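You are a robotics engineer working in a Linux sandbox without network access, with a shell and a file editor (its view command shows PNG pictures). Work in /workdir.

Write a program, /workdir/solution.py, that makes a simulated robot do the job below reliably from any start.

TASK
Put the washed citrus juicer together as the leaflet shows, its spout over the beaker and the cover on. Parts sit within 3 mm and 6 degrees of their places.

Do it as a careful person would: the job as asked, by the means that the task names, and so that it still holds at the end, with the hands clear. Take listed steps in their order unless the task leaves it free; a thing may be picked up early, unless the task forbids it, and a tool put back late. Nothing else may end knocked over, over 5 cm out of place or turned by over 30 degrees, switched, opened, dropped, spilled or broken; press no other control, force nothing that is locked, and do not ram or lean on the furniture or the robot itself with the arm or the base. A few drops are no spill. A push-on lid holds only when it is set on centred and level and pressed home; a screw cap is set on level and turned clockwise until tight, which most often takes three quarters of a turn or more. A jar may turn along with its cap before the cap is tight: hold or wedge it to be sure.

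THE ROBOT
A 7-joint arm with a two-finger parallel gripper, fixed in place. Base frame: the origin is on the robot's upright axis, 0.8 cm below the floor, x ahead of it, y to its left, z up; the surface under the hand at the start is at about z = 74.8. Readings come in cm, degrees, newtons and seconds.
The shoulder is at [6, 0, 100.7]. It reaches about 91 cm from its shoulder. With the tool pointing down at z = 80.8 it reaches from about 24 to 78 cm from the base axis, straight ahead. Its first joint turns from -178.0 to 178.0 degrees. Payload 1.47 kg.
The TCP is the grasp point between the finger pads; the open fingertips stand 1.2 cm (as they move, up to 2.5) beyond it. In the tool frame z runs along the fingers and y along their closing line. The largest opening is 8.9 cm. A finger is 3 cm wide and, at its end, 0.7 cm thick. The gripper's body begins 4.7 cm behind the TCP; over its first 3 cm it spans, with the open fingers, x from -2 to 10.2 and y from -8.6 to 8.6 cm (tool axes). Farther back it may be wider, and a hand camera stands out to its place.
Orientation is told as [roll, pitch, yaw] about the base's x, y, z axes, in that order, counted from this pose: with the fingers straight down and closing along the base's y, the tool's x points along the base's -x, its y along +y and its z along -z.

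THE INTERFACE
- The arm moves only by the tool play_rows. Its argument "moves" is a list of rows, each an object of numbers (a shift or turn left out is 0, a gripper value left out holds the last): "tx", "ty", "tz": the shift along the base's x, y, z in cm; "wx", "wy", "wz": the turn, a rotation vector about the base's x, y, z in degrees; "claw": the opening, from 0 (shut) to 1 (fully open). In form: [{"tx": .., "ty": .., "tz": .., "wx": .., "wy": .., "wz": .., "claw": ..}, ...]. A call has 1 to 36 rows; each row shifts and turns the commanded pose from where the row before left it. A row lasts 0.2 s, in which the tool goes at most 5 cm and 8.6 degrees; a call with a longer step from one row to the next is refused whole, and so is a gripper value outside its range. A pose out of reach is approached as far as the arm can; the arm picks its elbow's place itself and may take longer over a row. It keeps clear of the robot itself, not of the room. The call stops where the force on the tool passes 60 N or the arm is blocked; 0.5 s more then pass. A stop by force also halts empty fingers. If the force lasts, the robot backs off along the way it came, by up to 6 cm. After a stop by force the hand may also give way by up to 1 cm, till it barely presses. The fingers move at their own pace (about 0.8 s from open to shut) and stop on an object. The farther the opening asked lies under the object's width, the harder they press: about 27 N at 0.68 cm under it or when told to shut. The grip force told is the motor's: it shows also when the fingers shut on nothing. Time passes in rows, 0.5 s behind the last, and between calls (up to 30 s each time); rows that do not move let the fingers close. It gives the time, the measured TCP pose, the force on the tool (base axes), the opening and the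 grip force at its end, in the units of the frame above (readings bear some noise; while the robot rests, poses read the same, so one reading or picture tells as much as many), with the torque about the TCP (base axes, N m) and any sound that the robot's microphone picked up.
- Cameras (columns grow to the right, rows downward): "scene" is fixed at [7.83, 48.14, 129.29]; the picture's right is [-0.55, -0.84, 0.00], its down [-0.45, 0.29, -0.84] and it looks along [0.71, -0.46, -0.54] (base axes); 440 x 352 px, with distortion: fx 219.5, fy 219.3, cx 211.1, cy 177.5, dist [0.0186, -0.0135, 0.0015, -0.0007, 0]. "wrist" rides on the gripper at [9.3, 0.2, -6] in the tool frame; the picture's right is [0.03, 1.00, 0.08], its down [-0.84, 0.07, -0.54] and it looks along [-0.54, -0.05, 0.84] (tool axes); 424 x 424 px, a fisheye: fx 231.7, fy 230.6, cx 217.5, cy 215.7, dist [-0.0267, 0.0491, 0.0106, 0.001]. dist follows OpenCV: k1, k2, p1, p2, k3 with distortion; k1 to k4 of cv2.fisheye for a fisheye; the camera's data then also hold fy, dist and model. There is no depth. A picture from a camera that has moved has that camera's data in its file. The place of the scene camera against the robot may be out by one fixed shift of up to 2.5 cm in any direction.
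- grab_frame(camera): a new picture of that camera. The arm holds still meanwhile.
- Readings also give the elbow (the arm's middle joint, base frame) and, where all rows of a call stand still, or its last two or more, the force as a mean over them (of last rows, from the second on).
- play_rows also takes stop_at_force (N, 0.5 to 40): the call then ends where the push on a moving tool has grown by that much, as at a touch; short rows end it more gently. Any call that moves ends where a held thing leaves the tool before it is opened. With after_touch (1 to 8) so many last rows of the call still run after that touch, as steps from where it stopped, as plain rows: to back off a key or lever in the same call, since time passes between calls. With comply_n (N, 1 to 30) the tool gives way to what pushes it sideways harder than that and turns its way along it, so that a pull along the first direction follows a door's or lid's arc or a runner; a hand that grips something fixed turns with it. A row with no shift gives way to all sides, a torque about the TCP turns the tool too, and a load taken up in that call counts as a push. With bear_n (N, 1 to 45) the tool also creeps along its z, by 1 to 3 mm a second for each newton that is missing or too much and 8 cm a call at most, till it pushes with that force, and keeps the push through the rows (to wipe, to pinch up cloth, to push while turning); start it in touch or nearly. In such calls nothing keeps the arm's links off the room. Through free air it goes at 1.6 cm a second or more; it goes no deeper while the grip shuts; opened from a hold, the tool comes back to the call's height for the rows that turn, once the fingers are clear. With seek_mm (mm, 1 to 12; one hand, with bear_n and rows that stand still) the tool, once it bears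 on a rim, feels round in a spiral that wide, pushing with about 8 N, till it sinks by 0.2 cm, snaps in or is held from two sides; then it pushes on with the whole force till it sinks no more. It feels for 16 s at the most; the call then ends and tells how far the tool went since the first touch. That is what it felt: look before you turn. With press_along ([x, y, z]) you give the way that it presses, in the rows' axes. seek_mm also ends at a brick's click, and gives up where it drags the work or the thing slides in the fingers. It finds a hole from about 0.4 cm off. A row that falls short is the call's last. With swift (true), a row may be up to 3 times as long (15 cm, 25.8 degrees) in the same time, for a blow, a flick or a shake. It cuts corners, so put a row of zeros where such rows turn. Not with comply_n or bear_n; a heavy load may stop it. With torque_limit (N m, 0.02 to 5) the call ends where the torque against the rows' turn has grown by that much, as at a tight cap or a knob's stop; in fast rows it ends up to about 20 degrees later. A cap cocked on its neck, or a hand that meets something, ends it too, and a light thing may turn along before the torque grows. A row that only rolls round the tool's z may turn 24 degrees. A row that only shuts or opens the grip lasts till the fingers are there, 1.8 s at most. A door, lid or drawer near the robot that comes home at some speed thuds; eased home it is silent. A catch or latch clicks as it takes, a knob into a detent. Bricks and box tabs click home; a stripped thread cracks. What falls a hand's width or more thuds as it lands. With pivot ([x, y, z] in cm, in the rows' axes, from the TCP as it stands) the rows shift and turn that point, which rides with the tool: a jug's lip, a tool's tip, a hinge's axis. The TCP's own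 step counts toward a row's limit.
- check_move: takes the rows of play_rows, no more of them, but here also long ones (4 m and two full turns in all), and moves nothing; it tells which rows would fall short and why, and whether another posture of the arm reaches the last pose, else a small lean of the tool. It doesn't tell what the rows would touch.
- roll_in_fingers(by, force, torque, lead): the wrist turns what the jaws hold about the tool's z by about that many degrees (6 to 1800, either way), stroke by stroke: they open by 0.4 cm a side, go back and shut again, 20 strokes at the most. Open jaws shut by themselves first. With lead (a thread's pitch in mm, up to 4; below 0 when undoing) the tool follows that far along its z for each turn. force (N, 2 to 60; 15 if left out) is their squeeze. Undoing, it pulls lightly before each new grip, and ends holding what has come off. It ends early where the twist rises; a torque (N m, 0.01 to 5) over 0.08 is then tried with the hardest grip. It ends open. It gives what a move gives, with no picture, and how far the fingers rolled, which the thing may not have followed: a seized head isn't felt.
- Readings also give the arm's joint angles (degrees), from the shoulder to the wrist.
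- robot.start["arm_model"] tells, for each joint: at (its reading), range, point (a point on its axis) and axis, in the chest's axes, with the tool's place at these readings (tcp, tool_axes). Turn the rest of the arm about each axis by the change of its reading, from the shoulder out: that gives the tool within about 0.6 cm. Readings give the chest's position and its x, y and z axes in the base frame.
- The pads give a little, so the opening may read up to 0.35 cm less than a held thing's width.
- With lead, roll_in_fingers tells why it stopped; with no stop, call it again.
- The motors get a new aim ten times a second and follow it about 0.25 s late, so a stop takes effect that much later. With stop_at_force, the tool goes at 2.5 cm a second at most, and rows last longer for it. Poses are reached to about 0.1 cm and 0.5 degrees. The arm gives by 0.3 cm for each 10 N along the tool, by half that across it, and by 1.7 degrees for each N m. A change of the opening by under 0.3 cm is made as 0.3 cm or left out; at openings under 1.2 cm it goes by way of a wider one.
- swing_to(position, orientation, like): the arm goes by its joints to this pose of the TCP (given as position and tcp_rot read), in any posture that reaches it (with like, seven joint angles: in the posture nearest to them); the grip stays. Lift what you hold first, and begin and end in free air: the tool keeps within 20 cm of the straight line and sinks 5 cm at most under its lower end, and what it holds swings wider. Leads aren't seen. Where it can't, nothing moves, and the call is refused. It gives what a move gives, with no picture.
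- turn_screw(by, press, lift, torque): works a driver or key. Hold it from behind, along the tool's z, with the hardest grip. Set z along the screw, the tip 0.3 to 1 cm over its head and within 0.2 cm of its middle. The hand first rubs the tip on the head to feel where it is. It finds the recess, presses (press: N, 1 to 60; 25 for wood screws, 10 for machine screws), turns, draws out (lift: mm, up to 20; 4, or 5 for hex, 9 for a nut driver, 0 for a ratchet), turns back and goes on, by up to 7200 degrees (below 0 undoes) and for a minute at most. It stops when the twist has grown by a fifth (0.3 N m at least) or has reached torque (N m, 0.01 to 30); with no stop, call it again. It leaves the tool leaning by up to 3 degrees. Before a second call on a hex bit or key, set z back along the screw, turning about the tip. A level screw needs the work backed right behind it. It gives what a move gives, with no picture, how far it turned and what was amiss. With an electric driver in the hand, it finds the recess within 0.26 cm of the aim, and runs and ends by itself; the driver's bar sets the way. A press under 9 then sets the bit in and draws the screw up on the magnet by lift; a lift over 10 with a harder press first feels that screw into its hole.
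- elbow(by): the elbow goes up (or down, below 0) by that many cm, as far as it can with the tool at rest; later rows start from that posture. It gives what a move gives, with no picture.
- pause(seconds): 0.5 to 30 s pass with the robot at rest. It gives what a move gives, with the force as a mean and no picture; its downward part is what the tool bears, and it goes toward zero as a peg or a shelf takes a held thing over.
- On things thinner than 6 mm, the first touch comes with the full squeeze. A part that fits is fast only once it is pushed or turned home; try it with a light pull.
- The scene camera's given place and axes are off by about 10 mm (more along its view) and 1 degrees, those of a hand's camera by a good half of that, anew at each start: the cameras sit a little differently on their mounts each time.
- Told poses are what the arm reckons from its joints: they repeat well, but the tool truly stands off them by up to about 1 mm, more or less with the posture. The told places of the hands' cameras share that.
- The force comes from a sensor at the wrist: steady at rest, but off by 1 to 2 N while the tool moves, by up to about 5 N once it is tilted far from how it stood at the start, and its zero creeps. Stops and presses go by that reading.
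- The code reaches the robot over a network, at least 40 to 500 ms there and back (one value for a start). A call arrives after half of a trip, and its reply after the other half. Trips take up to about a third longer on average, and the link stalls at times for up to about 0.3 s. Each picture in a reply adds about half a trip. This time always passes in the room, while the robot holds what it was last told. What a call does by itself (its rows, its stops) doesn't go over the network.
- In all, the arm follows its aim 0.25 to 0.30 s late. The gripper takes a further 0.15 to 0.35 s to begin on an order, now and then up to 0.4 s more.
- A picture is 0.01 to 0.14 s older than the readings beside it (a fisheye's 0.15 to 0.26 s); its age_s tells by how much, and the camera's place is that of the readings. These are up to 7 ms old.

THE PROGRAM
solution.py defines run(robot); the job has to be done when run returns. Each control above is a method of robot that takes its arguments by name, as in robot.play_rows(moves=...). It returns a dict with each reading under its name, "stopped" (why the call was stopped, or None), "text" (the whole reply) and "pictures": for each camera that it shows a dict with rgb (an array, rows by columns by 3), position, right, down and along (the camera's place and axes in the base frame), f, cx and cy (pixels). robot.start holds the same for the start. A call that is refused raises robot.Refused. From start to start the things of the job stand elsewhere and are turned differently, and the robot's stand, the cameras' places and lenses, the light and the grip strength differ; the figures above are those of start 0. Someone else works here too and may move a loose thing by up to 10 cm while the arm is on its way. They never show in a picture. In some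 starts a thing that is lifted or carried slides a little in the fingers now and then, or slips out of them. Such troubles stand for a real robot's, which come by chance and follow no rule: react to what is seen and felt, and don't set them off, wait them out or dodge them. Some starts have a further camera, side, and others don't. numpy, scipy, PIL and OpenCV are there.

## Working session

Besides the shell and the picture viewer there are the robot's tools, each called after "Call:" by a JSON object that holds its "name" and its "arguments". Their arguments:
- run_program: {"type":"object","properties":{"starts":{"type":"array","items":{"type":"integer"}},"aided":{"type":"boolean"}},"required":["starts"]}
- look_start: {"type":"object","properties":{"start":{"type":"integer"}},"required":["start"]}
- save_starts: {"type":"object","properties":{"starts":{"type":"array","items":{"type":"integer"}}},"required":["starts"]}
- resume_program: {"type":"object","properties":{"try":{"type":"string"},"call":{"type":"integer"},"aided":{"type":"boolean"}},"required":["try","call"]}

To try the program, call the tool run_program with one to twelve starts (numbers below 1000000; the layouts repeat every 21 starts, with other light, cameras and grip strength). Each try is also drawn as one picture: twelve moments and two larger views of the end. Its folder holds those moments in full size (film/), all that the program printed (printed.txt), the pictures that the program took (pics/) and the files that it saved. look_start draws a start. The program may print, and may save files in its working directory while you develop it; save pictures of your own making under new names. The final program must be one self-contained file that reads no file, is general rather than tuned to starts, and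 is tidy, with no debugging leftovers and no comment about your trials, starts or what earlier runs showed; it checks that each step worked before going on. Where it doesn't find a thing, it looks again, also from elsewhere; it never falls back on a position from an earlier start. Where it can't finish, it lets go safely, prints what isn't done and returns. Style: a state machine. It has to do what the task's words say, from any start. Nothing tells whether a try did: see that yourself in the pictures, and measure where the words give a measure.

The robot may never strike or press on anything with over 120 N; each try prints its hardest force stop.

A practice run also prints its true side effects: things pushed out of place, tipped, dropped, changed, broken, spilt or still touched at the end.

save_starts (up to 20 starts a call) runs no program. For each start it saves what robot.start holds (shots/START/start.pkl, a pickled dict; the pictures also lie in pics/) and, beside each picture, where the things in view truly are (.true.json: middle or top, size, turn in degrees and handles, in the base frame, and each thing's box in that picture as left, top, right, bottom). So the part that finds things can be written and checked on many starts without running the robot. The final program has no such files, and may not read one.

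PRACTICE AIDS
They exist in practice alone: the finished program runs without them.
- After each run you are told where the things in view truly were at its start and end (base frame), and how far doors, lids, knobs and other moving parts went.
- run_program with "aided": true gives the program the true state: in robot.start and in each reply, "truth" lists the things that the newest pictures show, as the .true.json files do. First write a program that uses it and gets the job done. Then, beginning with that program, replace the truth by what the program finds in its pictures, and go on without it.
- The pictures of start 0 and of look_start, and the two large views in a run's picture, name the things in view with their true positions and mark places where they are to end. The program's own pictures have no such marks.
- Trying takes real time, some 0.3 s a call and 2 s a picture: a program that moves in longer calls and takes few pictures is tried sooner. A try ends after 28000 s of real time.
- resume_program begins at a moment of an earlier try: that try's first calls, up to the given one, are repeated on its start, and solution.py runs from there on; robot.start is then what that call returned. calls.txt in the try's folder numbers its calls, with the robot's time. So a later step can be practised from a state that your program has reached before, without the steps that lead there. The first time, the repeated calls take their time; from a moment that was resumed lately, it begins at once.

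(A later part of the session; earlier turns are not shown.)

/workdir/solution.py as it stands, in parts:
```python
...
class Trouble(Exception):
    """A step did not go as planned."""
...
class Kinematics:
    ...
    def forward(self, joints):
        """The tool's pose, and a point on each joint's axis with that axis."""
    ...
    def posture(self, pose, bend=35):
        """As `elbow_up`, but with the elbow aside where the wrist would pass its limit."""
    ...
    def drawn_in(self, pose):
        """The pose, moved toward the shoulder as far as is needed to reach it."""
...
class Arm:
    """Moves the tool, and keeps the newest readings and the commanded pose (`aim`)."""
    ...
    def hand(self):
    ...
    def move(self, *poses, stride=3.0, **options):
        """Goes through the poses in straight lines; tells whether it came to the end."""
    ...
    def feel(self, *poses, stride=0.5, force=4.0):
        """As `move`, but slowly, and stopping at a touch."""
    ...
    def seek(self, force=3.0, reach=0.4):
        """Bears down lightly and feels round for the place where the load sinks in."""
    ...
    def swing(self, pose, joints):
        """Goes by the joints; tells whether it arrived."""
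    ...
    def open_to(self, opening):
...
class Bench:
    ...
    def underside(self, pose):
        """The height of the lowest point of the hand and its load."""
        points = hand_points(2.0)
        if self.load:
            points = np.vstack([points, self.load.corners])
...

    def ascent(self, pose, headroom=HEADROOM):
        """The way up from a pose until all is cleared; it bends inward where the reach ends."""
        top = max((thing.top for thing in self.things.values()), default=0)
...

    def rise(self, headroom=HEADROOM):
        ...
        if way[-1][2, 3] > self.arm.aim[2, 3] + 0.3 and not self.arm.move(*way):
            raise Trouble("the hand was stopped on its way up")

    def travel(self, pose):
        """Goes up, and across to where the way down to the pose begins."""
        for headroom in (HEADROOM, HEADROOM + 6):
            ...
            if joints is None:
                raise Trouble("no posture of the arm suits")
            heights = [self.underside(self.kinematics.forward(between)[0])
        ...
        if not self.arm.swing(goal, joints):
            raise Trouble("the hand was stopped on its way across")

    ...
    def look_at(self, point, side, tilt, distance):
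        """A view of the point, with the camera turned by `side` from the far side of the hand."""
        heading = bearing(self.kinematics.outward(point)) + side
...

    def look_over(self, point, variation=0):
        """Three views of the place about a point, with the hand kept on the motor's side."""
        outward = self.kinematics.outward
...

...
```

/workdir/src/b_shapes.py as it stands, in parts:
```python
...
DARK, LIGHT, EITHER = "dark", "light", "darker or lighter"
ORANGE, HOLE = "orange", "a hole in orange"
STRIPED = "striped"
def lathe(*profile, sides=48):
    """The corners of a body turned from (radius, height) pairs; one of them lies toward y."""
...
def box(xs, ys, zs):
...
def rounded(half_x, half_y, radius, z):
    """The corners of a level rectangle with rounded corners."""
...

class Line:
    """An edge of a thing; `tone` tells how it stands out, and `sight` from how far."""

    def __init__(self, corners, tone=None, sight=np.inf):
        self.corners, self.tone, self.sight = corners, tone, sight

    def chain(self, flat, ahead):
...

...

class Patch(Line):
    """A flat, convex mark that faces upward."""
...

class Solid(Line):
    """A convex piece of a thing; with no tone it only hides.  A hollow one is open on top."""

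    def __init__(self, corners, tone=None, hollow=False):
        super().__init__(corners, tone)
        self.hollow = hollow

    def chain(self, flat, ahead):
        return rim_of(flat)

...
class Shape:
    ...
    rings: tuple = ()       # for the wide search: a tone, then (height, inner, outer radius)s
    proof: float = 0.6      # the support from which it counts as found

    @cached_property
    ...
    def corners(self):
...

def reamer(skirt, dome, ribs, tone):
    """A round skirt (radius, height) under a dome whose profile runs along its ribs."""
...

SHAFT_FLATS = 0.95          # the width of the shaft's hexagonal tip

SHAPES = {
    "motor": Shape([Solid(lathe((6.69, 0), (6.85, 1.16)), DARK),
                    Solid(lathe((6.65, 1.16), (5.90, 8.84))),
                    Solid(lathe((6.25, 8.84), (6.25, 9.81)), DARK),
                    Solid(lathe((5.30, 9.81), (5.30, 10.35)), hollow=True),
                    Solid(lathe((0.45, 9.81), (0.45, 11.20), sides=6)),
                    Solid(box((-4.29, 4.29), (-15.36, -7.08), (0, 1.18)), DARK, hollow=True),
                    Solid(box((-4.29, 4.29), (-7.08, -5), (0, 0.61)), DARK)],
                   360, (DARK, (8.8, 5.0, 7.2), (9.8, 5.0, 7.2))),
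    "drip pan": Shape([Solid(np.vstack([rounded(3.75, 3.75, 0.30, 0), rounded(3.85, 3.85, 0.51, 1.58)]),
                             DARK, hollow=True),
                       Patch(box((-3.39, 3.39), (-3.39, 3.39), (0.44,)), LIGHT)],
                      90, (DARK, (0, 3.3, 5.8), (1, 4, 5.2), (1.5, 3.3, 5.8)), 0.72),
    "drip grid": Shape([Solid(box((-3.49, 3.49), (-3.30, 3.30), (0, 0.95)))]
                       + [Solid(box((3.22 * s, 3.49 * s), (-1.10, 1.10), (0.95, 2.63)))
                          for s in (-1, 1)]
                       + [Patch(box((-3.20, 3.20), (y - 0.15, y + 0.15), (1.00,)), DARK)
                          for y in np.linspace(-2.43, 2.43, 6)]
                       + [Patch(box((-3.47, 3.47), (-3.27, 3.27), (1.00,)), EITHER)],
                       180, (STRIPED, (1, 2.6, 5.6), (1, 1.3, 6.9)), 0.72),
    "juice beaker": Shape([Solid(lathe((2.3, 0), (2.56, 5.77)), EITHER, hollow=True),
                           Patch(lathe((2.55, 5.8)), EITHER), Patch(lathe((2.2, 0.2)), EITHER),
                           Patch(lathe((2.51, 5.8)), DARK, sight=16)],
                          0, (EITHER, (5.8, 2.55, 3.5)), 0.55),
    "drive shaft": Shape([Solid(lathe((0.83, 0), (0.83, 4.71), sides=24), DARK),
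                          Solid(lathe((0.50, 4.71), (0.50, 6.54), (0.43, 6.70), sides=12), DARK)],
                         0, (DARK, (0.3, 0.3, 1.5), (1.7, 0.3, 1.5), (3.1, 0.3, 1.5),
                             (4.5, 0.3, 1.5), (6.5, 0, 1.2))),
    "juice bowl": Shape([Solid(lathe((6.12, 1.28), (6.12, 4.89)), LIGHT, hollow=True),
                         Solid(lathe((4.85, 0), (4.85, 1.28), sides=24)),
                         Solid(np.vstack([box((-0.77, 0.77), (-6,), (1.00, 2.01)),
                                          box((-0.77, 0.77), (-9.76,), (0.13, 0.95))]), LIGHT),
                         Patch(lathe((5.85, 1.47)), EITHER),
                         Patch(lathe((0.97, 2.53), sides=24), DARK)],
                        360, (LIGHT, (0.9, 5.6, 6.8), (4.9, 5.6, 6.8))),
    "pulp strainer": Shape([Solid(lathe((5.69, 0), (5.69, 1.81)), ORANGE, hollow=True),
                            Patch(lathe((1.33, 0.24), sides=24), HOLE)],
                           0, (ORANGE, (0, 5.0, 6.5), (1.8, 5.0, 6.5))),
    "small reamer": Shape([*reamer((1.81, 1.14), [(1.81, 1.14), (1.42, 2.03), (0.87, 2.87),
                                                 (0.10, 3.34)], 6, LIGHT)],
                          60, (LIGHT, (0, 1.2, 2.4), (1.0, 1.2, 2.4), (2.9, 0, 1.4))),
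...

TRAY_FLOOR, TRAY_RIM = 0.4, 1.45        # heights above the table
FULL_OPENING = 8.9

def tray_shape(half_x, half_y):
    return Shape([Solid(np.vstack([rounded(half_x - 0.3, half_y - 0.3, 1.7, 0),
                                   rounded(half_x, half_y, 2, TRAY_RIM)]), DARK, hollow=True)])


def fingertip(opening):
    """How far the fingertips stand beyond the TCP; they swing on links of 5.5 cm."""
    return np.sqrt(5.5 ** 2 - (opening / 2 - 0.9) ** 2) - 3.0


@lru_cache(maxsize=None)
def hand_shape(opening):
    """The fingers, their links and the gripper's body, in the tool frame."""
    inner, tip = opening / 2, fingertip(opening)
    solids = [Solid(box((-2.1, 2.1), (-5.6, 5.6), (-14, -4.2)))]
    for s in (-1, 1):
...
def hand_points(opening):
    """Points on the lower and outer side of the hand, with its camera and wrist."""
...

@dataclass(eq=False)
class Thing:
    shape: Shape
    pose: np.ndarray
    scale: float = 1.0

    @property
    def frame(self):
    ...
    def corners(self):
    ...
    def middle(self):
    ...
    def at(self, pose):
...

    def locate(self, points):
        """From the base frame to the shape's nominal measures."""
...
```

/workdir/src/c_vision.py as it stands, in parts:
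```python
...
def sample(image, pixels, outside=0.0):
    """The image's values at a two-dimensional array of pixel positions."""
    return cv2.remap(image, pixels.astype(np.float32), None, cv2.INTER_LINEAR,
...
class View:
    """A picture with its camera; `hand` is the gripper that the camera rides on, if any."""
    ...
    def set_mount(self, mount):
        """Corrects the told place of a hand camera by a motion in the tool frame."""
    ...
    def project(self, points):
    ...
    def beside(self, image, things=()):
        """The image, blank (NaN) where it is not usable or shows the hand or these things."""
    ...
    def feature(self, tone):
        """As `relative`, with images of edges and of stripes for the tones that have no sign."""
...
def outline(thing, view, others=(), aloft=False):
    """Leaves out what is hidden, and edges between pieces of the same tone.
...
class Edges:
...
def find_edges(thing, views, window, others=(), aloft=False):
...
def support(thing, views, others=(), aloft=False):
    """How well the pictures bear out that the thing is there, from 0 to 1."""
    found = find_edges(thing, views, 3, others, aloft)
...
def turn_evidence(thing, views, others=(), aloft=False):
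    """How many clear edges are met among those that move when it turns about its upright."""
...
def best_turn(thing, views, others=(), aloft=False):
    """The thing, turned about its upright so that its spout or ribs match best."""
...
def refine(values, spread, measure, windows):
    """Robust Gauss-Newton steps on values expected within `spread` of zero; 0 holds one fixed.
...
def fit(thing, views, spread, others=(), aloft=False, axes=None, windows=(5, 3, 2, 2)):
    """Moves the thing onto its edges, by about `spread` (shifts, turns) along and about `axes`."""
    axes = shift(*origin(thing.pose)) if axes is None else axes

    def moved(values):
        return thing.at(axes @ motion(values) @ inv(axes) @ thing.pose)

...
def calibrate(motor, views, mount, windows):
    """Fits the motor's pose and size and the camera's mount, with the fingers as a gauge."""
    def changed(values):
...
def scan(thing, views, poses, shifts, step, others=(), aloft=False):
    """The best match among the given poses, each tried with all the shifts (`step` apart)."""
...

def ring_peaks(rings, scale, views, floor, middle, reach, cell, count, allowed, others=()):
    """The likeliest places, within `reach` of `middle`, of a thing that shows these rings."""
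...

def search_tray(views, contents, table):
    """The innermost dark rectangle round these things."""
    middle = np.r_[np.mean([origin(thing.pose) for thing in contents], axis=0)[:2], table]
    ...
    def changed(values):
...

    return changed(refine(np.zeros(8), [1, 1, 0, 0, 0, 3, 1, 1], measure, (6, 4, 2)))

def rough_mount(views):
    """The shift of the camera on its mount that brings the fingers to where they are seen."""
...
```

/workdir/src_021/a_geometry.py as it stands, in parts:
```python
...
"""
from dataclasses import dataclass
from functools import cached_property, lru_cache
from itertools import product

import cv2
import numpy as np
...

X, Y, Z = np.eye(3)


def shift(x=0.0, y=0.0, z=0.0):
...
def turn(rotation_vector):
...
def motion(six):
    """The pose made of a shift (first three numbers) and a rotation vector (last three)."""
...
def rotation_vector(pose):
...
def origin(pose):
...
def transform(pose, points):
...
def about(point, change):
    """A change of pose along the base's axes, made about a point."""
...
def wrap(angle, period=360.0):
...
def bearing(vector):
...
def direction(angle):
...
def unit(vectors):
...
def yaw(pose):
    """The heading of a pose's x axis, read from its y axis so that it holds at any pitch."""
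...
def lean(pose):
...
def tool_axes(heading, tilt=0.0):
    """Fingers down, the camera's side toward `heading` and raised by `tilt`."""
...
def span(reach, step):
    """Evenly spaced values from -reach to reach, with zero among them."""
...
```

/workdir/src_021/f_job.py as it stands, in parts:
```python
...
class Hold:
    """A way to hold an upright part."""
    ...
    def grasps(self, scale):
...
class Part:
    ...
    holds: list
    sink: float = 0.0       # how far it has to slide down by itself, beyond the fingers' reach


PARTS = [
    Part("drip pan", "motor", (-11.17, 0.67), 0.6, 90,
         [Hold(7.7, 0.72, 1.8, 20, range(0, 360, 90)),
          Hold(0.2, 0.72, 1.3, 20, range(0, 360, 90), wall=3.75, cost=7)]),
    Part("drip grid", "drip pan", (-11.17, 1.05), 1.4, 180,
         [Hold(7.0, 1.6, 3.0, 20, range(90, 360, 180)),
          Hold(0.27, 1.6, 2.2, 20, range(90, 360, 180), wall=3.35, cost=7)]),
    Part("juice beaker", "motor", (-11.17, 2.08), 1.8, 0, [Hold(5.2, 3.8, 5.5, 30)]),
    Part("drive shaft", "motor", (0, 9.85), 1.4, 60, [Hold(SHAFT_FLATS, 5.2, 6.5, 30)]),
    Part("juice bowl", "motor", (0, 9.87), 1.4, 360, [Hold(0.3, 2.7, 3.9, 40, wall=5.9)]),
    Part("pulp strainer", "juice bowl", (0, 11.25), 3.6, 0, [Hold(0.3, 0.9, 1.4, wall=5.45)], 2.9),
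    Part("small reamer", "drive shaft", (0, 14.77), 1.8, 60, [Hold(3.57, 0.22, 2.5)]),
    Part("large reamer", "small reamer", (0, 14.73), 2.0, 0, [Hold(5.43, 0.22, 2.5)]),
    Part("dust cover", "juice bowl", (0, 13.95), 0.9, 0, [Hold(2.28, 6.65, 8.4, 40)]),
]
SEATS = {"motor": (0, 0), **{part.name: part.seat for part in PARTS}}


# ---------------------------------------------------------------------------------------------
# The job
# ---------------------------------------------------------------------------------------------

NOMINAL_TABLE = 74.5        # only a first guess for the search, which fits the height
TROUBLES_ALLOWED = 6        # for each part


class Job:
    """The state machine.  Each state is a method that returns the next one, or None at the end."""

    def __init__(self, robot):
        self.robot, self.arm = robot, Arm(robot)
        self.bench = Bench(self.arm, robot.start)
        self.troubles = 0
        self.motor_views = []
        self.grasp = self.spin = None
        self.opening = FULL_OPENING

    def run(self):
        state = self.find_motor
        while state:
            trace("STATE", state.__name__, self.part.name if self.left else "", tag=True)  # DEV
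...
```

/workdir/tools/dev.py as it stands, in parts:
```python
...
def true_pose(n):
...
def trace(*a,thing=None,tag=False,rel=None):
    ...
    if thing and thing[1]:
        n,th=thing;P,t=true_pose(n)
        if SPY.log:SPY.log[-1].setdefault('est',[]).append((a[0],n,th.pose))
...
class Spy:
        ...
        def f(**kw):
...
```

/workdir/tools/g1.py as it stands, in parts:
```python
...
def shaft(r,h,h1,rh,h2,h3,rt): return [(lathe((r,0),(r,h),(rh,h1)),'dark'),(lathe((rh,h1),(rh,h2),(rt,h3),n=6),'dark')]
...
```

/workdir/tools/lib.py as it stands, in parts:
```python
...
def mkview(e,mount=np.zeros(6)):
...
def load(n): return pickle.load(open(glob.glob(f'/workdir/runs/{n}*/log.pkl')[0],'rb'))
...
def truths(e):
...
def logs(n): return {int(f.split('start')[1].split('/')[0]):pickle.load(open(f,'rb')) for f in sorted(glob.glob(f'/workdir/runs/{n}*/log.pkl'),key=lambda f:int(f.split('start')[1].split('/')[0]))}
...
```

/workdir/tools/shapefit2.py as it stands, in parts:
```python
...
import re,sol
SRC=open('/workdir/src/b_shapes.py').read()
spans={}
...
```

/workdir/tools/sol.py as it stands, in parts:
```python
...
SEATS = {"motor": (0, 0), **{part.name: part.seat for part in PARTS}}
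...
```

```bash
cd /workdir && python - <<'E'
p='src/b_shapes.py';s=open(p).read()
s=s.replace('''class Line:
    """An edge of a thing; `tone` tells how it stands out, and `sight` from how far."""

    def __init__(self, corners, tone=None, sight=np.inf):
        self.corners, self.tone, self.sight = corners, tone, sight
''','''@dataclass(eq=False)
class Line:
    """An edge of a thing."""
    corners: np.ndarray
    tone: str = ""          # how it stands out from what lies around it
    sight: float = np.inf   # from how far it can be made out
''')
s=s.replace('''class Solid(Line):''','''@dataclass(eq=False)
class Solid(Line):''').replace('''

    def __init__(self, corners, tone=None, hollow=False):
        super().__init__(corners, tone)
        self.hollow = hollow
''','''
    hollow: bool = False
''')
a=s.index('def tray_shape');b=s.index('def fingertip')
s=s[:a]+'''def tray_shape(half_x, half_y):
    return Shape([Solid(np.vstack([rounded(half_x - 0.5, half_y - 0.5, 1.7, 0),
                                   rounded(half_x - 0.2, half_y - 0.2, 2, TRAY_RIM)]), DARK)])


def rim_shape(half_x, half_y, width=0.8):
    """The four walls of a tray."""
    heights, walls = (0, TRAY_RIM), []
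    for s in (-1, 1):
        walls += [Solid(box((s * half_x, s * (half_x - width)), (-half_y, half_y), heights)),
                  Solid(box((-half_x, half_x), (s * half_y, s * (half_y - width)), heights))]
    return Shape(walls)


'''+s[b:]
s=s.replace('''    def locate(self, points):''','''    def joined(self, things):
        """This thing and those as one."""
        pieces = [replace(piece, corners=self.locate(transform(thing.frame, piece.corners)))
                  for thing in things for piece in thing.shape.pieces]
        return Thing(replace(self.shape, pieces=self.shape.pieces + pieces), self.pose, self.scale)

    def locate(self, points):''')
open(p,'w').write(s)
p='src/a_geometry.py';s=open(p).read()
s=s.replace("import dataclass\n","import dataclass, replace\n");open(p,'w').write(s)
p='src/c_vision.py';s=open(p).read()
s=s.replace('''    axes = shift(*origin(thing.pose)) if axes is None else axes
''','''    axes = shift(*origin(thing.pose)) if axes is None else axes
    if spread[5] and sum(edges.leverage.sum() for edges in find_edges(thing, views, 2, others)) < 12:
        spread = [*spread[:5], 0]
''')
s=s.replace('''    return changed(refine(np.zeros(8), [1, 1, 0, 0, 0, 3, 1, 1], measure, (6, 4, 2)))''','''    values = refine(np.zeros(8), [1, 1, 0, 0, 0, 3, 1, 1], measure, (6, 4, 2))
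    return Thing(rim_shape(*half + values[6:]), pose @ motion(values))''').replace('"""The innermost dark rectangle round these things."""','"""The rim of the tray that holds these things: the innermost dark rectangle round them."""')
open(p,'w').write(s)
E
cd tools; cat > r5.py <<'E'
"""true against false support"""
from lib import *
def go(s):
    R={};rng=np.random.default_rng(s);L=logs('02[01]_start%d'%s)[s]
    add=lambda k,x:R.setdefault(k,[]).append(x)
    mount,S,side=pickle.load(open(f'/workdir/v/sv{s}.pkl','rb'))
    away=lambda t:t.at(shift(*rng.uniform(1.5,7)*direction(rng.uniform(0,360)))@t.pose)
    for i,e in enumerate(L):
        if i<11:continue
        _,st,n=e['tag'].split(' ',2);ps=L[i-1]['tag'].split(' ')[1];T=truths(e);v=mkview(e,mount);t=T[n];oth=[u for u in T.values() if u is not t]
        if e['truth'][n]['tilt']>0:continue
        k={('approach',ps):'a',('take','approach'):'b'}.get((st,ps)) or ('c' if st=='take' and e['load'] is None else None)
        if k:
            al=k=='c';f=lambda t:support(fit(t,[v],[.5,.5,0,0,0,3],oth,al),[v],oth,al)
            add((n,k),[f(t),max(f(away(t)) for _ in range(4))])
        if (st,ps) in(('carry','carry'),('fit_in','carry')):
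            j=T['motor'].joined([T[m] for m in e['seated']]);oth=[u for m,u in T.items() if m!='motor' and m not in e['seated']]
            g=lambda t:fit(t,[v],[.5,.5,0,0,0,3],oth,True);f=lambda t:support(t,[v],oth,True);x=g(j)
            sp=[0,SEATS[n][0],0]
            add((n,'J'+st[0]),[f(x),max(f(g(away(j))) for _ in range(2)),len(outline(j,v,oth).points),norm(transform(x.pose,sp)-transform(j.pose,sp)),abs(wrap(yaw(x.pose)-yaw(j.pose)))])
        if (st,ps)==('let_go','fit_in'):
            x=fit(t,[v],[.3,.3,.3,2,2,3],oth,True);f=lambda t:support(fit(t,[v],[.3,.3,.3,2,2,3],oth,True),[v],oth,True)
            add((n,'V'),[support(x,[v],oth,True),f(away(t)),len(outline(t,v,oth).points),norm(origin(x.pose)-origin(t.pose)),lean(x.pose)])
    return R
from multiprocessing import Pool
R={}
for r in Pool(2).map(go,[10,0,1,2,3,4,5,6,7,8,9,11]):
    for k in r:R.setdefault(k,[]).extend(r[k])
for k,a in R.items():
    a=np.array(a);print('%-14s%-3s%3d'%(*k,len(a)),'true %.2f %.2f false %.2f %.2f'%(a[:,0].min(),np.median(a[:,0]),np.median(a[:,1]),a[:,1].max()),'n %d err %.2f %.2f ang %.1f %.1f'%(a[:,2].min(),np.median(a[:,3]),a[:,3].max(),np.median(a[:,4]),a[:,4].max()) if a.shape[1]>2 else '')
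E
export OMP_NUM_THREADS=1 OPENBLAS_NUM_THREADS=1; time python r5.py
```

```text
drip pan      a   13 true 0.73 0.80 false 0.19 0.40 
drip pan      b   13 true 0.68 0.79 false 0.19 0.39 
drip pan      c   12 true 0.66 0.75 false 0.22 0.38 
drip pan      Jc  12 true 0.79 0.87 false 0.17 0.43 n 40 err 0.11 0.19 ang 0.3 0.5
drip pan      Jf  11 true 0.59 0.82 false 0.09 0.46 n 83 err 0.17 0.27 ang 0.4 0.5
drip pan      V   10 true 0.63 0.68 false 0.12 0.30 n 182 err 0.41 1.00 ang 2.0 3.4
drip grid     a   10 true 0.93 0.95 false 0.62 0.72 
drip grid     b   10 true 0.95 0.97 false 0.58 0.72 
drip grid     c   10 true 0.94 0.96 false 0.51 0.71 
drip grid     Jc  10 true 0.66 0.78 false 0.15 0.45 n 179 err 0.11 0.21 ang 0.2 0.5
drip grid     Jf  10 true 0.49 0.81 false 0.11 0.55 n 83 err 0.14 0.25 ang 0.2 0.5
drip grid     V    9 true 0.94 0.95 false 0.65 0.79 n 337 err 0.10 0.21 ang 0.5 0.6
juice beaker  a    9 true 0.66 0.77 false 0.22 0.29 
juice beaker  b    9 true 0.76 0.86 false 0.20 0.32 
juice beaker  c    9 true 0.72 0.80 false 0.18 0.37 
juice beaker  Jc   8 true 0.88 0.90 false 0.29 0.51 n 463 err 0.07 0.15 ang 0.2 0.3
juice beaker  Jf   8 true 0.74 0.85 false 0.29 0.48 n 317 err 0.07 0.12 ang 0.2 0.3
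juice beaker  V    9 true 0.67 0.80 false 0.24 0.35 n 159 err 0.13 0.19 ang 0.4 0.9
drive shaft   a    9 true 0.55 0.76 false 0.20 0.24 
drive shaft   b    9 true 0.70 0.79 false 0.09 0.30 
drive shaft   c    9 true 0.72 0.85 false 0.17 0.30 
drive shaft   V    9 true 0.50 0.73 false 0.13 0.42 n 48 err 0.12 0.38 ang 1.1 1.6
juice bowl    a   10 true 0.76 0.81 false 0.19 0.24 
juice bowl    b   10 true 0.79 0.86 false 0.12 0.20 
juice bowl    c    9 true 0.82 0.88 false 0.15 0.28 
juice bowl    V    9 true 0.61 0.77 false 0.17 0.32 n 258 err 0.12 0.20 ang 0.2 1.5
pulp strainer a   10 true 0.81 0.88 false 0.17 0.37 
pulp strainer b   10 true 0.93 0.94 false 0.13 0.21 
pulp strainer c    9 true 0.91 0.94 false 0.14 0.24 
pulp strainer Jc   9 true 0.67 0.78 false 0.20 0.31 n 177 err 0.09 0.15 ang 0.4 1.1
pulp strainer V    9 true 0.73 0.78 false 0.13 0.19 n 118 err 0.32 0.40 ang 1.3 2.0
small reamer  a   10 true 0.64 0.68 false 0.13 0.27 
small reamer  b   10 true 0.64 0.71 false 0.14 0.24 
small reamer  c    9 true 0.61 0.80 false 0.21 0.27 
small reamer  Jc   8 true 0.62 0.69 false 0.21 0.26 n 355 err 0.06 0.10 ang 0.3 0.6
small reamer  Jf   8 true 0.60 0.71 false 0.21 0.32 n 382 err 0.06 0.10 ang 0.2 0.6
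small reamer  V    8 true 0.68 0.78 false 0.24 0.38 n 118 err 0.16 0.25 ang 0.7 1.2
large reamer  a   13 true 0.70 0.74 false 0.14 0.21 
large reamer  b   13 true 0.76 0.79 false 0.13 0.26 
large reamer  c    8 true 0.69 0.85 false 0.16 0.22 
large reamer  Jc   8 true 0.59 0.67 false 0.22 0.35 n 332 err 0.09 0.13 ang 0.3 0.7
large reamer  Jf   8 true 0.59 0.70 false 0.23 0.27 n 342 err 0.06 0.13 ang 0.1 0.6
dust cover    a    8 true 0.39 0.62 false 0.18 0.22 
dust cover    b    8 true 0.60 0.70 false 0.15 0.20 
dust cover    c    8 true 0.61 0.71 false 0.14 0.25 
dust cover    Jc   8 true 0.00 0.72 false 0.24 0.34 n 0 err 0.11 0.20 ang 0.1 1.0
dust cover    Jf   8 true 0.00 0.71 false 0.13 0.38 n 0 err 0.12 0.23 ang 0.3 1.3
dust cover    V    8 true 0.52 0.69 false 0.16 0.31 n 197 err 0.10 0.13 ang 0.1 0.5
juice bowl    Jc   8 true 0.70 0.79 false 0.19 0.30 n 80 err 0.11 0.19 ang 0.2 0.4
juice bowl    Jf   7 true 0.73 0.77 false 0.17 0.33 n 119 err 0.11 0.17 ang 0.0 0.4
pulp strainer Jf   8 true 0.72 0.79 false 0.21 0.32 n 203 err 0.09 0.12 ang 0.3 1.1
large reamer  V    4 true 0.76 0.78 false 0.16 0.30 n 196 err 0.11 0.14 ang 0.2 0.4
drive shaft   Jc   3 true 0.67 0.83 false 0.25 0.25 n 162 err 0.11 0.14 ang 0.1 0.4
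drive shaft   Jf   5 true 0.63 0.86 false 0.21 0.27 n 156 err 0.13 0.15 ang 0.1 0.3
real	0m55.835s
user	1m38.238s
sys	0m1.207s
```

```bash
cd /workdir && python - <<'E'
p='src/b_shapes.py';s=open(p).read()
s=s.replace('''    proof: float = 0.6      # the support from which it counts as found
''','''    proof: float = 0.58     # the support from which it counts as found in a search
    check: float = 0.45     # the support from which it counts as being where it is expected
''')
a=s.index('SHAPES = {');b=s.index('TRAY_FLOOR, TRAY_RIM')
s=s[:a]+'''SHAPES = {
    "motor": Shape(
        [Solid(lathe((6.69, 0), (6.85, 1.16)), DARK),
         Solid(lathe((6.65, 1.16), (5.9, 8.84))),
         Solid(lathe((6.25, 8.84), (6.25, 9.81)), DARK),
         Solid(lathe((5.3, 9.81), (5.3, 10.35)), hollow=True),
         Solid(lathe((0.45, 9.81), (0.45, 11.2), sides=6)),
         Solid(box((-4.29, 4.29), (-15.36, -7.08), (0, 1.18)), DARK, hollow=True),
         Solid(box((-4.29, 4.29), (-7.08, -5), (0, 0.61)), DARK)],
        360, (DARK, (8.8, 5.0, 7.2), (9.8, 5.0, 7.2)), 0.6, 0.52),
    "drip pan": Shape(
        [Solid(np.vstack([rounded(3.75, 3.75, 0.3, 0), rounded(3.85, 3.85, 0.51, 1.6)]),
               DARK, hollow=True),
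         Patch(box((-3.39, 3.39), (-3.39, 3.39), (0.44,)), LIGHT)],
        90, (DARK, (0, 3.3, 5.8), (1, 4, 5.2), (1.5, 3.3, 5.8)), 0.7, 0.5),
    "drip grid": Shape(
        [Solid(box((-3.49, 3.49), (-3.3, 3.3), (0, 0.95))),
         Patch(box((-3.47, 3.47), (-3.27, 3.27), (1.0,)), EITHER)]
        + [Solid(box((3.22 * s, 3.49 * s), (-1.1, 1.1), (0.95, 2.63))) for s in (-1, 1)]
        + [Patch(box((-3.2, 3.2), (y - 0.15, y + 0.15), (1.0,)), DARK)
           for y in np.linspace(-2.43, 2.43, 6)],
        180, (STRIPED, (1, 2.6, 5.6), (1, 1.3, 6.9)), 0.8, 0.8),
    "juice beaker": Shape(
        [Solid(lathe((2.3, 0), (2.56, 5.77)), EITHER, hollow=True),
         Patch(lathe((2.55, 5.8)), EITHER),
         Patch(lathe((2.51, 5.8)), DARK, sight=16),
         Patch(lathe((2.2, 0.2)), EITHER)],
        0, (EITHER, (5.8, 2.55, 3.5)), 0.55, 0.48),
    "drive shaft": Shape(
        [Solid(lathe((0.83, 0), (0.83, 4.71), sides=24), DARK),
         Solid(lathe((0.5, 4.71), (0.5, 6.54), (0.43, 6.7), sides=12), DARK)],
        0, (DARK, *[(z, 0.3, 1.5) for z in (0.3, 1.7, 3.1, 4.5)], (6.5, 0, 1.2)), 0.6, 0.42),
    "juice bowl": Shape(
        [Solid(lathe((6.12, 1.28), (6.12, 4.89)), LIGHT, hollow=True),
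         Solid(lathe((4.85, 0), (4.85, 1.28), sides=24)),
         Solid(np.vstack([box((-0.77, 0.77), (-6,), (1.0, 2.01)),
                          box((-0.77, 0.77), (-9.8,), (0.13, 0.95))]), LIGHT),
         Patch(lathe((5.85, 1.47)), EITHER),
         Patch(lathe((0.97, 2.53), sides=24), DARK)],
        360, (LIGHT, (1.2, 5.6, 6.8), (4.9, 5.6, 6.8))),
    "pulp strainer": Shape(
        [Solid(lathe((5.69, 0), (5.69, 1.81)), ORANGE, hollow=True),
         Patch(lathe((1.33, 0.24), sides=24), HOLE)],
        0, (ORANGE, (0, 5.0, 6.5), (1.8, 5.0, 6.5)), 0.6, 0.55),
    "small reamer": Shape(
        reamer([(1.81, 1.12), (1.42, 2.03), (0.87, 2.87), (0.1, 3.34)], 6, LIGHT),
        60, (LIGHT, (0, 1.2, 2.4), (1.0, 1.2, 2.4), (2.9, 0, 1.4))),
    "large reamer": Shape(
        reamer([(2.74, 1.1), (2.58, 2.15), (1.98, 3.37), (1.05, 4.39), (0.15, 4.82)], 8, ORANGE),
        45, (ORANGE, (0, 2.1, 3.4), (1.0, 2.1, 3.4), (3.4, 1.0, 2.4))),
    "dust cover": Shape(
        [Solid(lathe((1.12, 6.27), (1.21, 7.8), sides=24), DARK),
         Solid(lathe((6.12, 0.94), (5.96, 3.38), (3.38, 6.37)), EITHER),
         Solid(lathe((6.07, 0), (6.65, 0.94)), EITHER)],
        0, (DARK, (6.5, 0.6, 1.8), (7.9, 0.6, 1.8)), 0.46, 0.32),
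}

'''+s[b:]
a=s.index('def reamer');b=s.index('SHAFT_FLATS =')
s=s[:a]+'''def reamer(profile, ribs, tone):
    """A dome with this profile along its ribs, on a round skirt."""
    dome = transform(turn(Z * 90), lathe(*profile, sides=ribs))
    return ([Solid(lathe((profile[0][0], 0), profile[0], sides=32), tone), Solid(dome, tone)]
            + [Line(dome[rib::ribs], EITHER, sight=26) for rib in range(ribs)])


'''+s[b:]
s=s.replace("TRAY_FLOOR, TRAY_RIM = 0.4, 1.45 ","TRAY_FLOOR, TRAY_RIM = 0.37, 1.45")
open(p,'w').write(s)

p='src/c_vision.py';s=open(p).read()
a=s.index('def ring_peaks');b=s.index('def search_tray')
s=s[:a]+'''def ring_peaks(thing, views, reach, cell, allowed, others=()):
    """The likeliest places of an upright thing within `reach` of where it is thought to be."""
    tone, *slices = thing.shape.rings
    slices = np.array(slices) * thing.scale
    border = int(slices[:, 2].max() / cell) + 2
    steps = span(reach + border * cell, cell)
    plane = origin(thing.pose) + steps[:, None, None] * X + steps[:, None] * Y

    def shifted(array, offset=(0, 0)):
        i, j = border + np.round(np.asarray(offset[:2]) / cell).astype(int)
        return array[i:i + len(steps) - 2 * border, j:j + len(steps) - 2 * border]

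    places = shifted(plane)
    total, weight = np.zeros(places.shape[:2]), np.full(places.shape[:2], 8.0)
    for view in views:
        image = view.beside(view.feature(tone), others)
        maps = [sample(image, view.project(plane + Z * z), np.nan) for z in slices[:, 0]]
        height = view.eye[2] - thing.foot
        for way in map(direction, np.arange(0, 360, 22.5)):
            ahead = ((places - view.eye) @ way).astype(np.float32)
            shadows = [(ahead + np.float32((inner + outer) / 2)) * np.float32(height / (height - z))
                       for z, inner, outer in slices]
            longest = np.max(shadows, axis=0)
            for (_, inner, outer), level, shadow in zip(slices, maps, shadows):
                drop = shifted(level, way * inner) - shifted(level, way * outer)
                on_outline = (shadow > longest - 0.4) & np.isfinite(drop)
                total += np.where(on_outline, np.tanh(drop / 0.35), 0)
                weight += on_outline
    score = np.where(allowed(places), total / weight, 0)
    peaks = (score == maximum_filter(score, int(3 / cell))) & (score > 0.08)
    return places[peaks][np.argsort(-score[peaks])]


def home_in(thing, views, reach, step, others=(), turns=(0,), rise=0.1, aloft=False):
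    """Scans about a thing's rough place, at these turns about the upright, and fits it."""
    poses = [about(origin(thing.pose), turn(Z * angle)) @ thing.pose for angle in turns]
    shifts = box(span(reach, step), span(reach, step), [0])
    thing = scan(thing, views, poses, shifts, step, others, aloft)
    return fit(thing, views, [1, 1, rise, 0, 0, 10 if len(turns) > 1 else 0], others, aloft)


'''+s[b:]
open(p,'w').write(s)
E
cat > src/e_bench.py <<'E'


# ---------------------------------------------------------------------------------------------
# The bench: what stands where, and how the hand gets about over it
# ---------------------------------------------------------------------------------------------

HEADROOM = 3.0              # between the highest thing and whatever travels over it
SQUARE = ("drip pan", "drip grid")


class Bench:
    def __init__(self, arm, start):
        self.arm, self.kinematics = arm, arm.kinematics
        self.things = {}                    # by name; a part that is lost or held is not here
        self.sightings = {}                 # the views that show a loose part at its place
        self.seated = []                    # the names of the parts that are on the motor
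        self.trays = []
        self.load = None                    # what the fingers hold, in the tool frame
        self.explored = self.kinematics.shoulder[None]
        self.mount = np.zeros(6)
        self.camera = transform(inv(arm.pose), start["pictures"]["wrist"]["position"])
        self.fixed_cameras = [np.array(picture["position"])
                              for name, picture in start["pictures"].items() if name != "wrist"]

    @property
    def motor(self):
        return self.things["motor"]

    @property
    def juicer(self):
        return self.motor.joined([self.things[name] for name in self.seated])

    @property
    def table(self):
        return self.motor.pose[2, 3]

    @property
    def held(self):
        return self.load.at(self.arm.pose @ self.load.pose)

    def others(self, *names):
        """All that stands on the table, but for the named things."""
        return [thing for name, thing in self.things.items() if name not in names] + self.trays

    def floor(self, point):
        """The height of the tray or the table under a point."""
        return self.table + TRAY_FLOOR * any(
            np.all(abs(tray.locate(point)[:2]) < tray.shape.corners.max(axis=0)[:2])
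            for tray in self.trays)

    def move_juicer(self, pose):
        """Notes the motor's new pose; the parts on it go along."""
        change = pose @ inv(self.motor.pose)
        for name in ["motor"] + self.seated:
            self.things[name] = self.things[name].at(change @ self.things[name].pose)

    # Getting about

    def underside(self, pose):
        """The height of the lowest point of the hand and its load."""
        points = hand_points(2.0)
        if self.load:
            points = np.vstack([points, self.load.corners])
        return transform(pose, points)[:, 2].min()

    def ascent(self, pose, headroom=HEADROOM):
        """The way up from a pose until all is cleared; it bends inward where the reach ends."""
        top = max((thing.top for thing in self.things.values()), default=0)
        rise = max(0, top + headroom - self.underside(pose))
        return [self.kinematics.drawn_in(shift(z=height) @ pose)
                for height in np.linspace(0, rise, 2 + int(rise / 2.5))[1:]]

    def rise(self, headroom=HEADROOM):
        way = self.ascent(self.arm.aim, headroom)
        if way[-1][2, 3] > self.arm.aim[2, 3] + 0.3 and not self.arm.move(*way):
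            raise Trouble("the hand was stopped on its way up")

    def travel(self, pose):
        """Goes up, and across to where the way down to the pose begins."""
        for headroom in (HEADROOM, HEADROOM + 6):
            self.rise(headroom)
            goal = self.ascent(pose, headroom)[-1]
            joints = self.kinematics.posture(goal)
            if joints is None:
                raise Trouble("no posture of the arm suits")
            heights = [self.underside(self.kinematics.forward(between)[0])
                       for between in np.linspace(self.arm.joints, joints, 12)]
            if min(heights) > min(heights[0], heights[-1]) - HEADROOM / 2:
                break
        if not self.arm.swing(goal, joints):
            raise Trouble("the hand was stopped on its way across")

    def descend(self, pose):
        """Goes down to a pose, stopping at a touch; tells whether it arrived."""
        way = [stop for stop in self.ascent(pose)[::-1] if stop[2, 3] < self.arm.aim[2, 3] - 1]
        return self.arm.feel(*way, pose)

    def tightness(self, pose, width, name):
        """How close the hand comes to other things at this pose, and its best opening there."""
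        def at(opening):
            points = transform(pose, np.vstack([hand_points(opening), hand_points(round(width, 1))]))
            rooms = {other: other.distance(points) for other in self.others(name)}
            if any(room < -0.15 and other not in self.trays for other, room in rooms.items()):
                return np.inf
            room = min(rooms.values())
            return 4 * max(1.2 - room, 0) + 100 * max(0.25 - room, 0) + 3 / (opening - width)

        openings = {min(round(width + spare, 1), FULL_OPENING) for spare in (1, 1.4, 2)}
        return min((at(opening), opening) for opening in openings)

    def strain(self, pose, thing, name):
        """How hard it is for the arm to lift a thing straight off, or lower it to, this pose."""
        tops = [other.top for other in self.others(name)
                if norm((other.middle - thing.middle)[:2]) < other.size + thing.size + 3]
        above = shift(z=max(tops + [thing.foot + 1.5]) + 1.5 - thing.foot) @ pose
        postures = [self.kinematics.posture(end) for end in (pose, above)]
        if any(joints is None for joints in postures):
            return np.inf
        _, _, _, elbow, _, wrist, roll = abs(np.transpose(postures))
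        sides = ConvexHull(self.explored[:, :2]).equations
        overhang = (transform(pose, hand_points(5.0))[:, :2] @ sides[:, :2].T + sides[:, 2]).max()
        forearm = transform(above, Z * np.arange(-30, 0, 5)[:, None])
        to_camera = min((norm(forearm - eye, axis=1).min() for eye in self.fixed_cameras), default=99)
        return np.maximum([0.3 * overhang, 0.5 * (16 - to_camera), 0.2 * (25 - wrist.min()),
                           0.05 * (55 - elbow.min()), 3 * (44 - elbow.min()),
                           0.002 * roll.max(), 0.06 * (roll.max() - 135)], 0).sum()

    # Looking

    def look(self):
        picture = self.arm.picture()
        return View(picture, self.arm.hand, self.mount)

    def look_at(self, point, side, tilt, distance):
        """A view of the point, with the camera turned by `side` from the far side of the hand."""
        heading = bearing(self.kinematics.outward(point)) + side
        sight = self.camera + distance * unit(np.array([-0.45, 0, 0.9]))
        self.travel(shift(*point) @ tool_axes(heading, tilt) @ shift(*-sight))
        return self.look()

    def look_over(self, point, variation=0):
        """Three views of the place about a point, with the hand kept on the motor's side."""
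        outward = self.kinematics.outward
        side = 1 if np.cross(outward(point), outward(self.motor.middle))[2] > 0 else -1
        return [self.look_at(np.r_[point[:2], self.table + 2], side * (angle - variation), tilt, far)
                for angle, tilt, far in ((130, 0, 35), (70, 5, 33), (0, 32, 33))]

    def search_motor(self, view, table):
        """The best match for the motor in one view, with its support."""
        def in_reach(places):
            distance = norm(self.kinematics.outward(places), axis=-1)
            return (distance > 25) & (distance < 82)

        motor = Thing(SHAPES["motor"], shift(self.kinematics.shoulder[0] + 25, 0, table), 1.03)
        found = [home_in(motor.at(shift(*peak)), [view], 1.5, 0.5, turns=range(0, 360, 15), rise=2)
                 for peak in ring_peaks(motor, [view], 75, 0.7, in_reach)[:4]]
        return max(((support(thing, [view]), thing) for thing in found), key=first, default=(0, None))

    def search(self, name, views, middle):
        """Looks for a loose part that stands upright about a place, and notes it if it is there."""
        shape, others = SHAPES[name], self.others()
        sought = Thing(shape, shift(*middle[:2], self.table + TRAY_FLOOR), self.motor.scale)

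        def vacant(places):
            return np.all([norm((places - origin(other.pose))[..., :2], axis=-1)
                           > other.shape.girth + shape.girth - 1 for other in self.things.values()], 0)

        def settled(peak):
            turns = np.arange(0, shape.period, 7.5) if name in SQUARE else (0,)
            thing = home_in(sought.at(shift(*peak)), views, 3.6 if name in SQUARE else 1.2, 0.2,
                            others, turns, rise=0.2)
            floor = self.floor(origin(thing.pose)) if self.trays else sought.foot
            return fit(thing.at(shift(z=floor - thing.foot) @ thing.pose), views,
                       [1, 1, 0, 0, 0, 0], others)

        peaks = ring_peaks(sought, views, 26, 0.3, vacant, others)
        for batch in (peaks[:3], peaks[3:7]):
            found = [(support(thing, views, others), thing) for thing in map(settled, batch)]
            score, thing = max(found, key=first, default=(0, None))
            trace("search", name, np.round([f[0] for f in found], 2), thing=(name, thing))  # DEV
            if score > shape.proof:
                self.things[name] = thing if name in SQUARE else best_turn(thing, views, others)
                self.sightings[name] = list(views)
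                return

    def forget_moved(self, views):
        """Forgets the loose parts that these views should show and do not; tells if there are any."""
        moved = []
        for name in set(self.things) - {"motor", *self.seated}:
            thing, others = self.things[name], self.others(name)
            clear = [view for view in views if norm(thing.middle - view.eye) < 42
                     and outline(thing, view, others).share > 0.8]
            seen = fit(thing, clear, [0.3, 0.3, 0, 0, 0, 0], others)
            if clear and support(seen, clear, others) < 0.75 * thing.shape.check:
                trace("moved", name, round(support(seen, clear, others), 2), thing=(name, seen))  # DEV
                moved.append(self.things.pop(name))
        return bool(moved)

    def track_part(self, name, view):
        """Refines the pose of a loose part with a new view; forgets the part if it has gone."""
        thing, others = self.things.pop(name), self.others()
        seen = fit(thing, [view], [0.5, 0.5, 0, 0, 0, 3 * (name in SQUARE)], others)
        views = self.sightings[name] + [view]
        if thing.shape.period and name not in SQUARE:
            seen = fit(best_turn(seen, views, others), views, [0, 0, 0, 0, 0, 3], others, axes=seen.pose)
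            seen = fit(seen, [view], [0.3, 0.3, 0, 0, 0, 0], others)
        score = max(support(seen, [view], others, aloft) for aloft in (False, True))
        trace("track", name, round(score, 2), origin(seen.pose) - origin(thing.pose), thing=(name, seen))  # DEV
        if score < thing.shape.check:
            raise Trouble(f"the {name} is not where it was")
        self.things[name], self.sightings[name] = seen, views

    def track_juicer(self, view, *in_front):
        """Refines the juicer's pose with a new view; tells whether it still stands there."""
        juicer, others = self.juicer, self.others("motor", *self.seated) + list(in_front)
        if len(outline(juicer, view, others).points) < 100:
            return True
        seen = fit(juicer, [view], [0.5, 0.5, 0, 0, 0, 3], others, aloft=True)
        trace("juicer", round(support(seen, [view], others, True), 2), origin(seen.pose) - origin(juicer.pose), thing=("motor", seen))  # DEV
        if support(seen, [view], others, aloft=True) < juicer.shape.check:
            return False
        change = inv(juicer.pose) @ seen.pose
        trust = 1.0 if norm(seen.corners - juicer.corners, axis=1).max() > 0.4 else 0.5
        self.move_juicer(juicer.pose @ motion(trust * np.r_[origin(change), rotation_vector(change)]))
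        return True

    def track_load(self, view):
        """Follows the load as it slides or tips in the fingers; tells whether it is seen there."""
        held, others = self.held, self.others()
        pads = self.arm.pose @ shift(z=fingertip(self.arm.opening) - 0.5)
        slides = box(span(0.9, 0.15), [0], span(1.8, 0.15)) @ pads[:3, :3].T

        def slid(tips, spread):
            poses = [pads @ turn(Y * tip) @ inv(pads) @ held.pose for tip in tips]
            return fit(scan(held, [view], poses, slides, 0.15, others, aloft=True),
                       [view], spread, others, aloft=True, axes=pads)

        guesses = [(0.0, fit(held, [view], [0.3, 0.3, 0, 0, 0, 0], others, aloft=True)),
                   (0.05, slid([0], [0.5, 0.2, 0.5, 0, 0, 0])),
                   (0.1, slid(span(24, 3), [0.5, 0.2, 0.5, 2, 5, 2]))]
        score, seen = max(((support(guess, [view], others, aloft=True) - doubt, guess)
                           for doubt, guess in guesses), key=first)
        trace("load", np.round([support(g, [view], others, True) for _, g in guesses], 2), origin(seen.pose) - origin(held.pose), thing=(None, seen))  # DEV
        if score < 0.7 * held.shape.check:
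            return False
        self.load = seen.at(inv(self.arm.pose) @ seen.pose)
        return True
E
python - <<'E'
p='/workdir/src/f_job.py';s=open(p).read()
a=s.index('PARTS = [')
s=s[:a]+'''PARTS = [
    Part("drip pan", "motor", (-11.17, 0.68), 0.6, 90,
         [Hold(7.7, 0.72, 1.8, 20, range(0, 360, 90)),
          Hold(0.2, 0.72, 1.3, 20, range(0, 360, 90), wall=3.75, cost=7)]),
    Part("drip grid", "drip pan", (-11.17, 1.06), 1.4, 180,
         [Hold(7.0, 1.6, 3.0, 20, range(90, 360, 180)),
          Hold(0.27, 1.6, 2.2, 20, range(90, 360, 180), wall=3.35, cost=7)]),
    Part("juice beaker", "drip pan", (-11.17, 2.08), 1.8, 0, [Hold(5.2, 3.5, 5.5, 30)], play=0.2),
    Part("drive shaft", "motor", (0, 9.85), 1.4, 60, [Hold(SHAFT_FLATS, 5.1, 6.5, 30)]),
    Part("juice bowl", "motor", (0, 9.87), 1.4, 360, [Hold(0.3, 2.7, 3.9, 40, wall=5.95)]),
    Part("pulp strainer", "juice bowl", (0, 11.27), 3.6, 0, [Hold(0.3, 0.8, 1.4, wall=5.53)],
         sink=2.85),
    Part("small reamer", "drive shaft", (0, 14.77), 1.8, 60, [Hold(3.57, 0.22, 2.5)]),
    Part("large reamer", "small reamer", (0, 14.73), 2.0, 45, [Hold(5.43, 0.22, 2.5)]),
    Part("dust cover", "juice bowl", (0, 13.97), 0.9, 0, [Hold(2.28, 6.65, 8.4, 40)]),
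]
SEATS = {"motor": (0, 0), **{part.name: part.seat for part in PARTS}}


# ---------------------------------------------------------------------------------------------
# The job
# ---------------------------------------------------------------------------------------------

NOMINAL_TABLE = 74.5        # only a first guess for the search, which fits the height
TROUBLES_ALLOWED = 8        # for each part


class Job:
    """The state machine.  Each state is a method that returns the next one, or None at the end.

    find_motor > calibrate_camera > survey, then for each part
    approach > take > carry > fit_in > let_go > inspect, and at last withdraw.
    Any trouble leads to recover, and from there to find_part, find_juicer or put_back.
    """

    def __init__(self, robot):
        self.robot, self.arm = robot, Arm(robot)
        self.bench = Bench(self.arm, robot.start)
        self.troubles = 0
        self.motor_views = []
        self.places = []                    # where parts are looked for
        self.last_seen = None               # where the part in turn was
        self.taken_from = None              # its pose before it was lifted
        self.bumps = []                     # tool poses at which taking it failed
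        self.grasp, self.spin = None, 0
        self.opening = self.width = FULL_OPENING

    def run(self):
        state = self.find_motor
        while state:
            trace("STATE", state.__name__, self.part.name if self.left else "", tag=True)  # DEV
            try:
                state = state()
            except (Trouble, self.robot.Refused) as trouble:
                print(f"{state.__name__}: {trouble}")
                trace("TROUBLE", state.__name__, trouble)  # DEV
                self.troubles += 1
                state = self.recover if self.troubles <= TROUBLES_ALLOWED + 3 else None
        if self.left:
            print("Not done: " + ", ".join(part.name for part in self.left))
        else:
            print("The juicer is put together.")

    @property
    def left(self):
        return [part for part in PARTS if part.name not in self.bench.seated]

    @property
    def part(self):
        return self.left[0]

    @property
    def scale(self):
        return self.bench.motor.scale

    def seat(self, spin, above=0.0):
        """The part in turn where it belongs, or by a nominal height above that."""
        motor, base = self.bench.motor, self.bench.things[self.part.base]
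        off_centre = origin(base.pose) - transform(motor.frame, (0, *SEATS[self.part.base]))
        place = (np.r_[0, self.part.seat] + Z * above) * self.scale
        pose = shift(*off_centre[:2]) @ motor.pose @ shift(*place) @ turn(Z * spin)
        return Thing(SHAPES[self.part.name], pose, self.scale)

    def best_spin(self, grasp, width):
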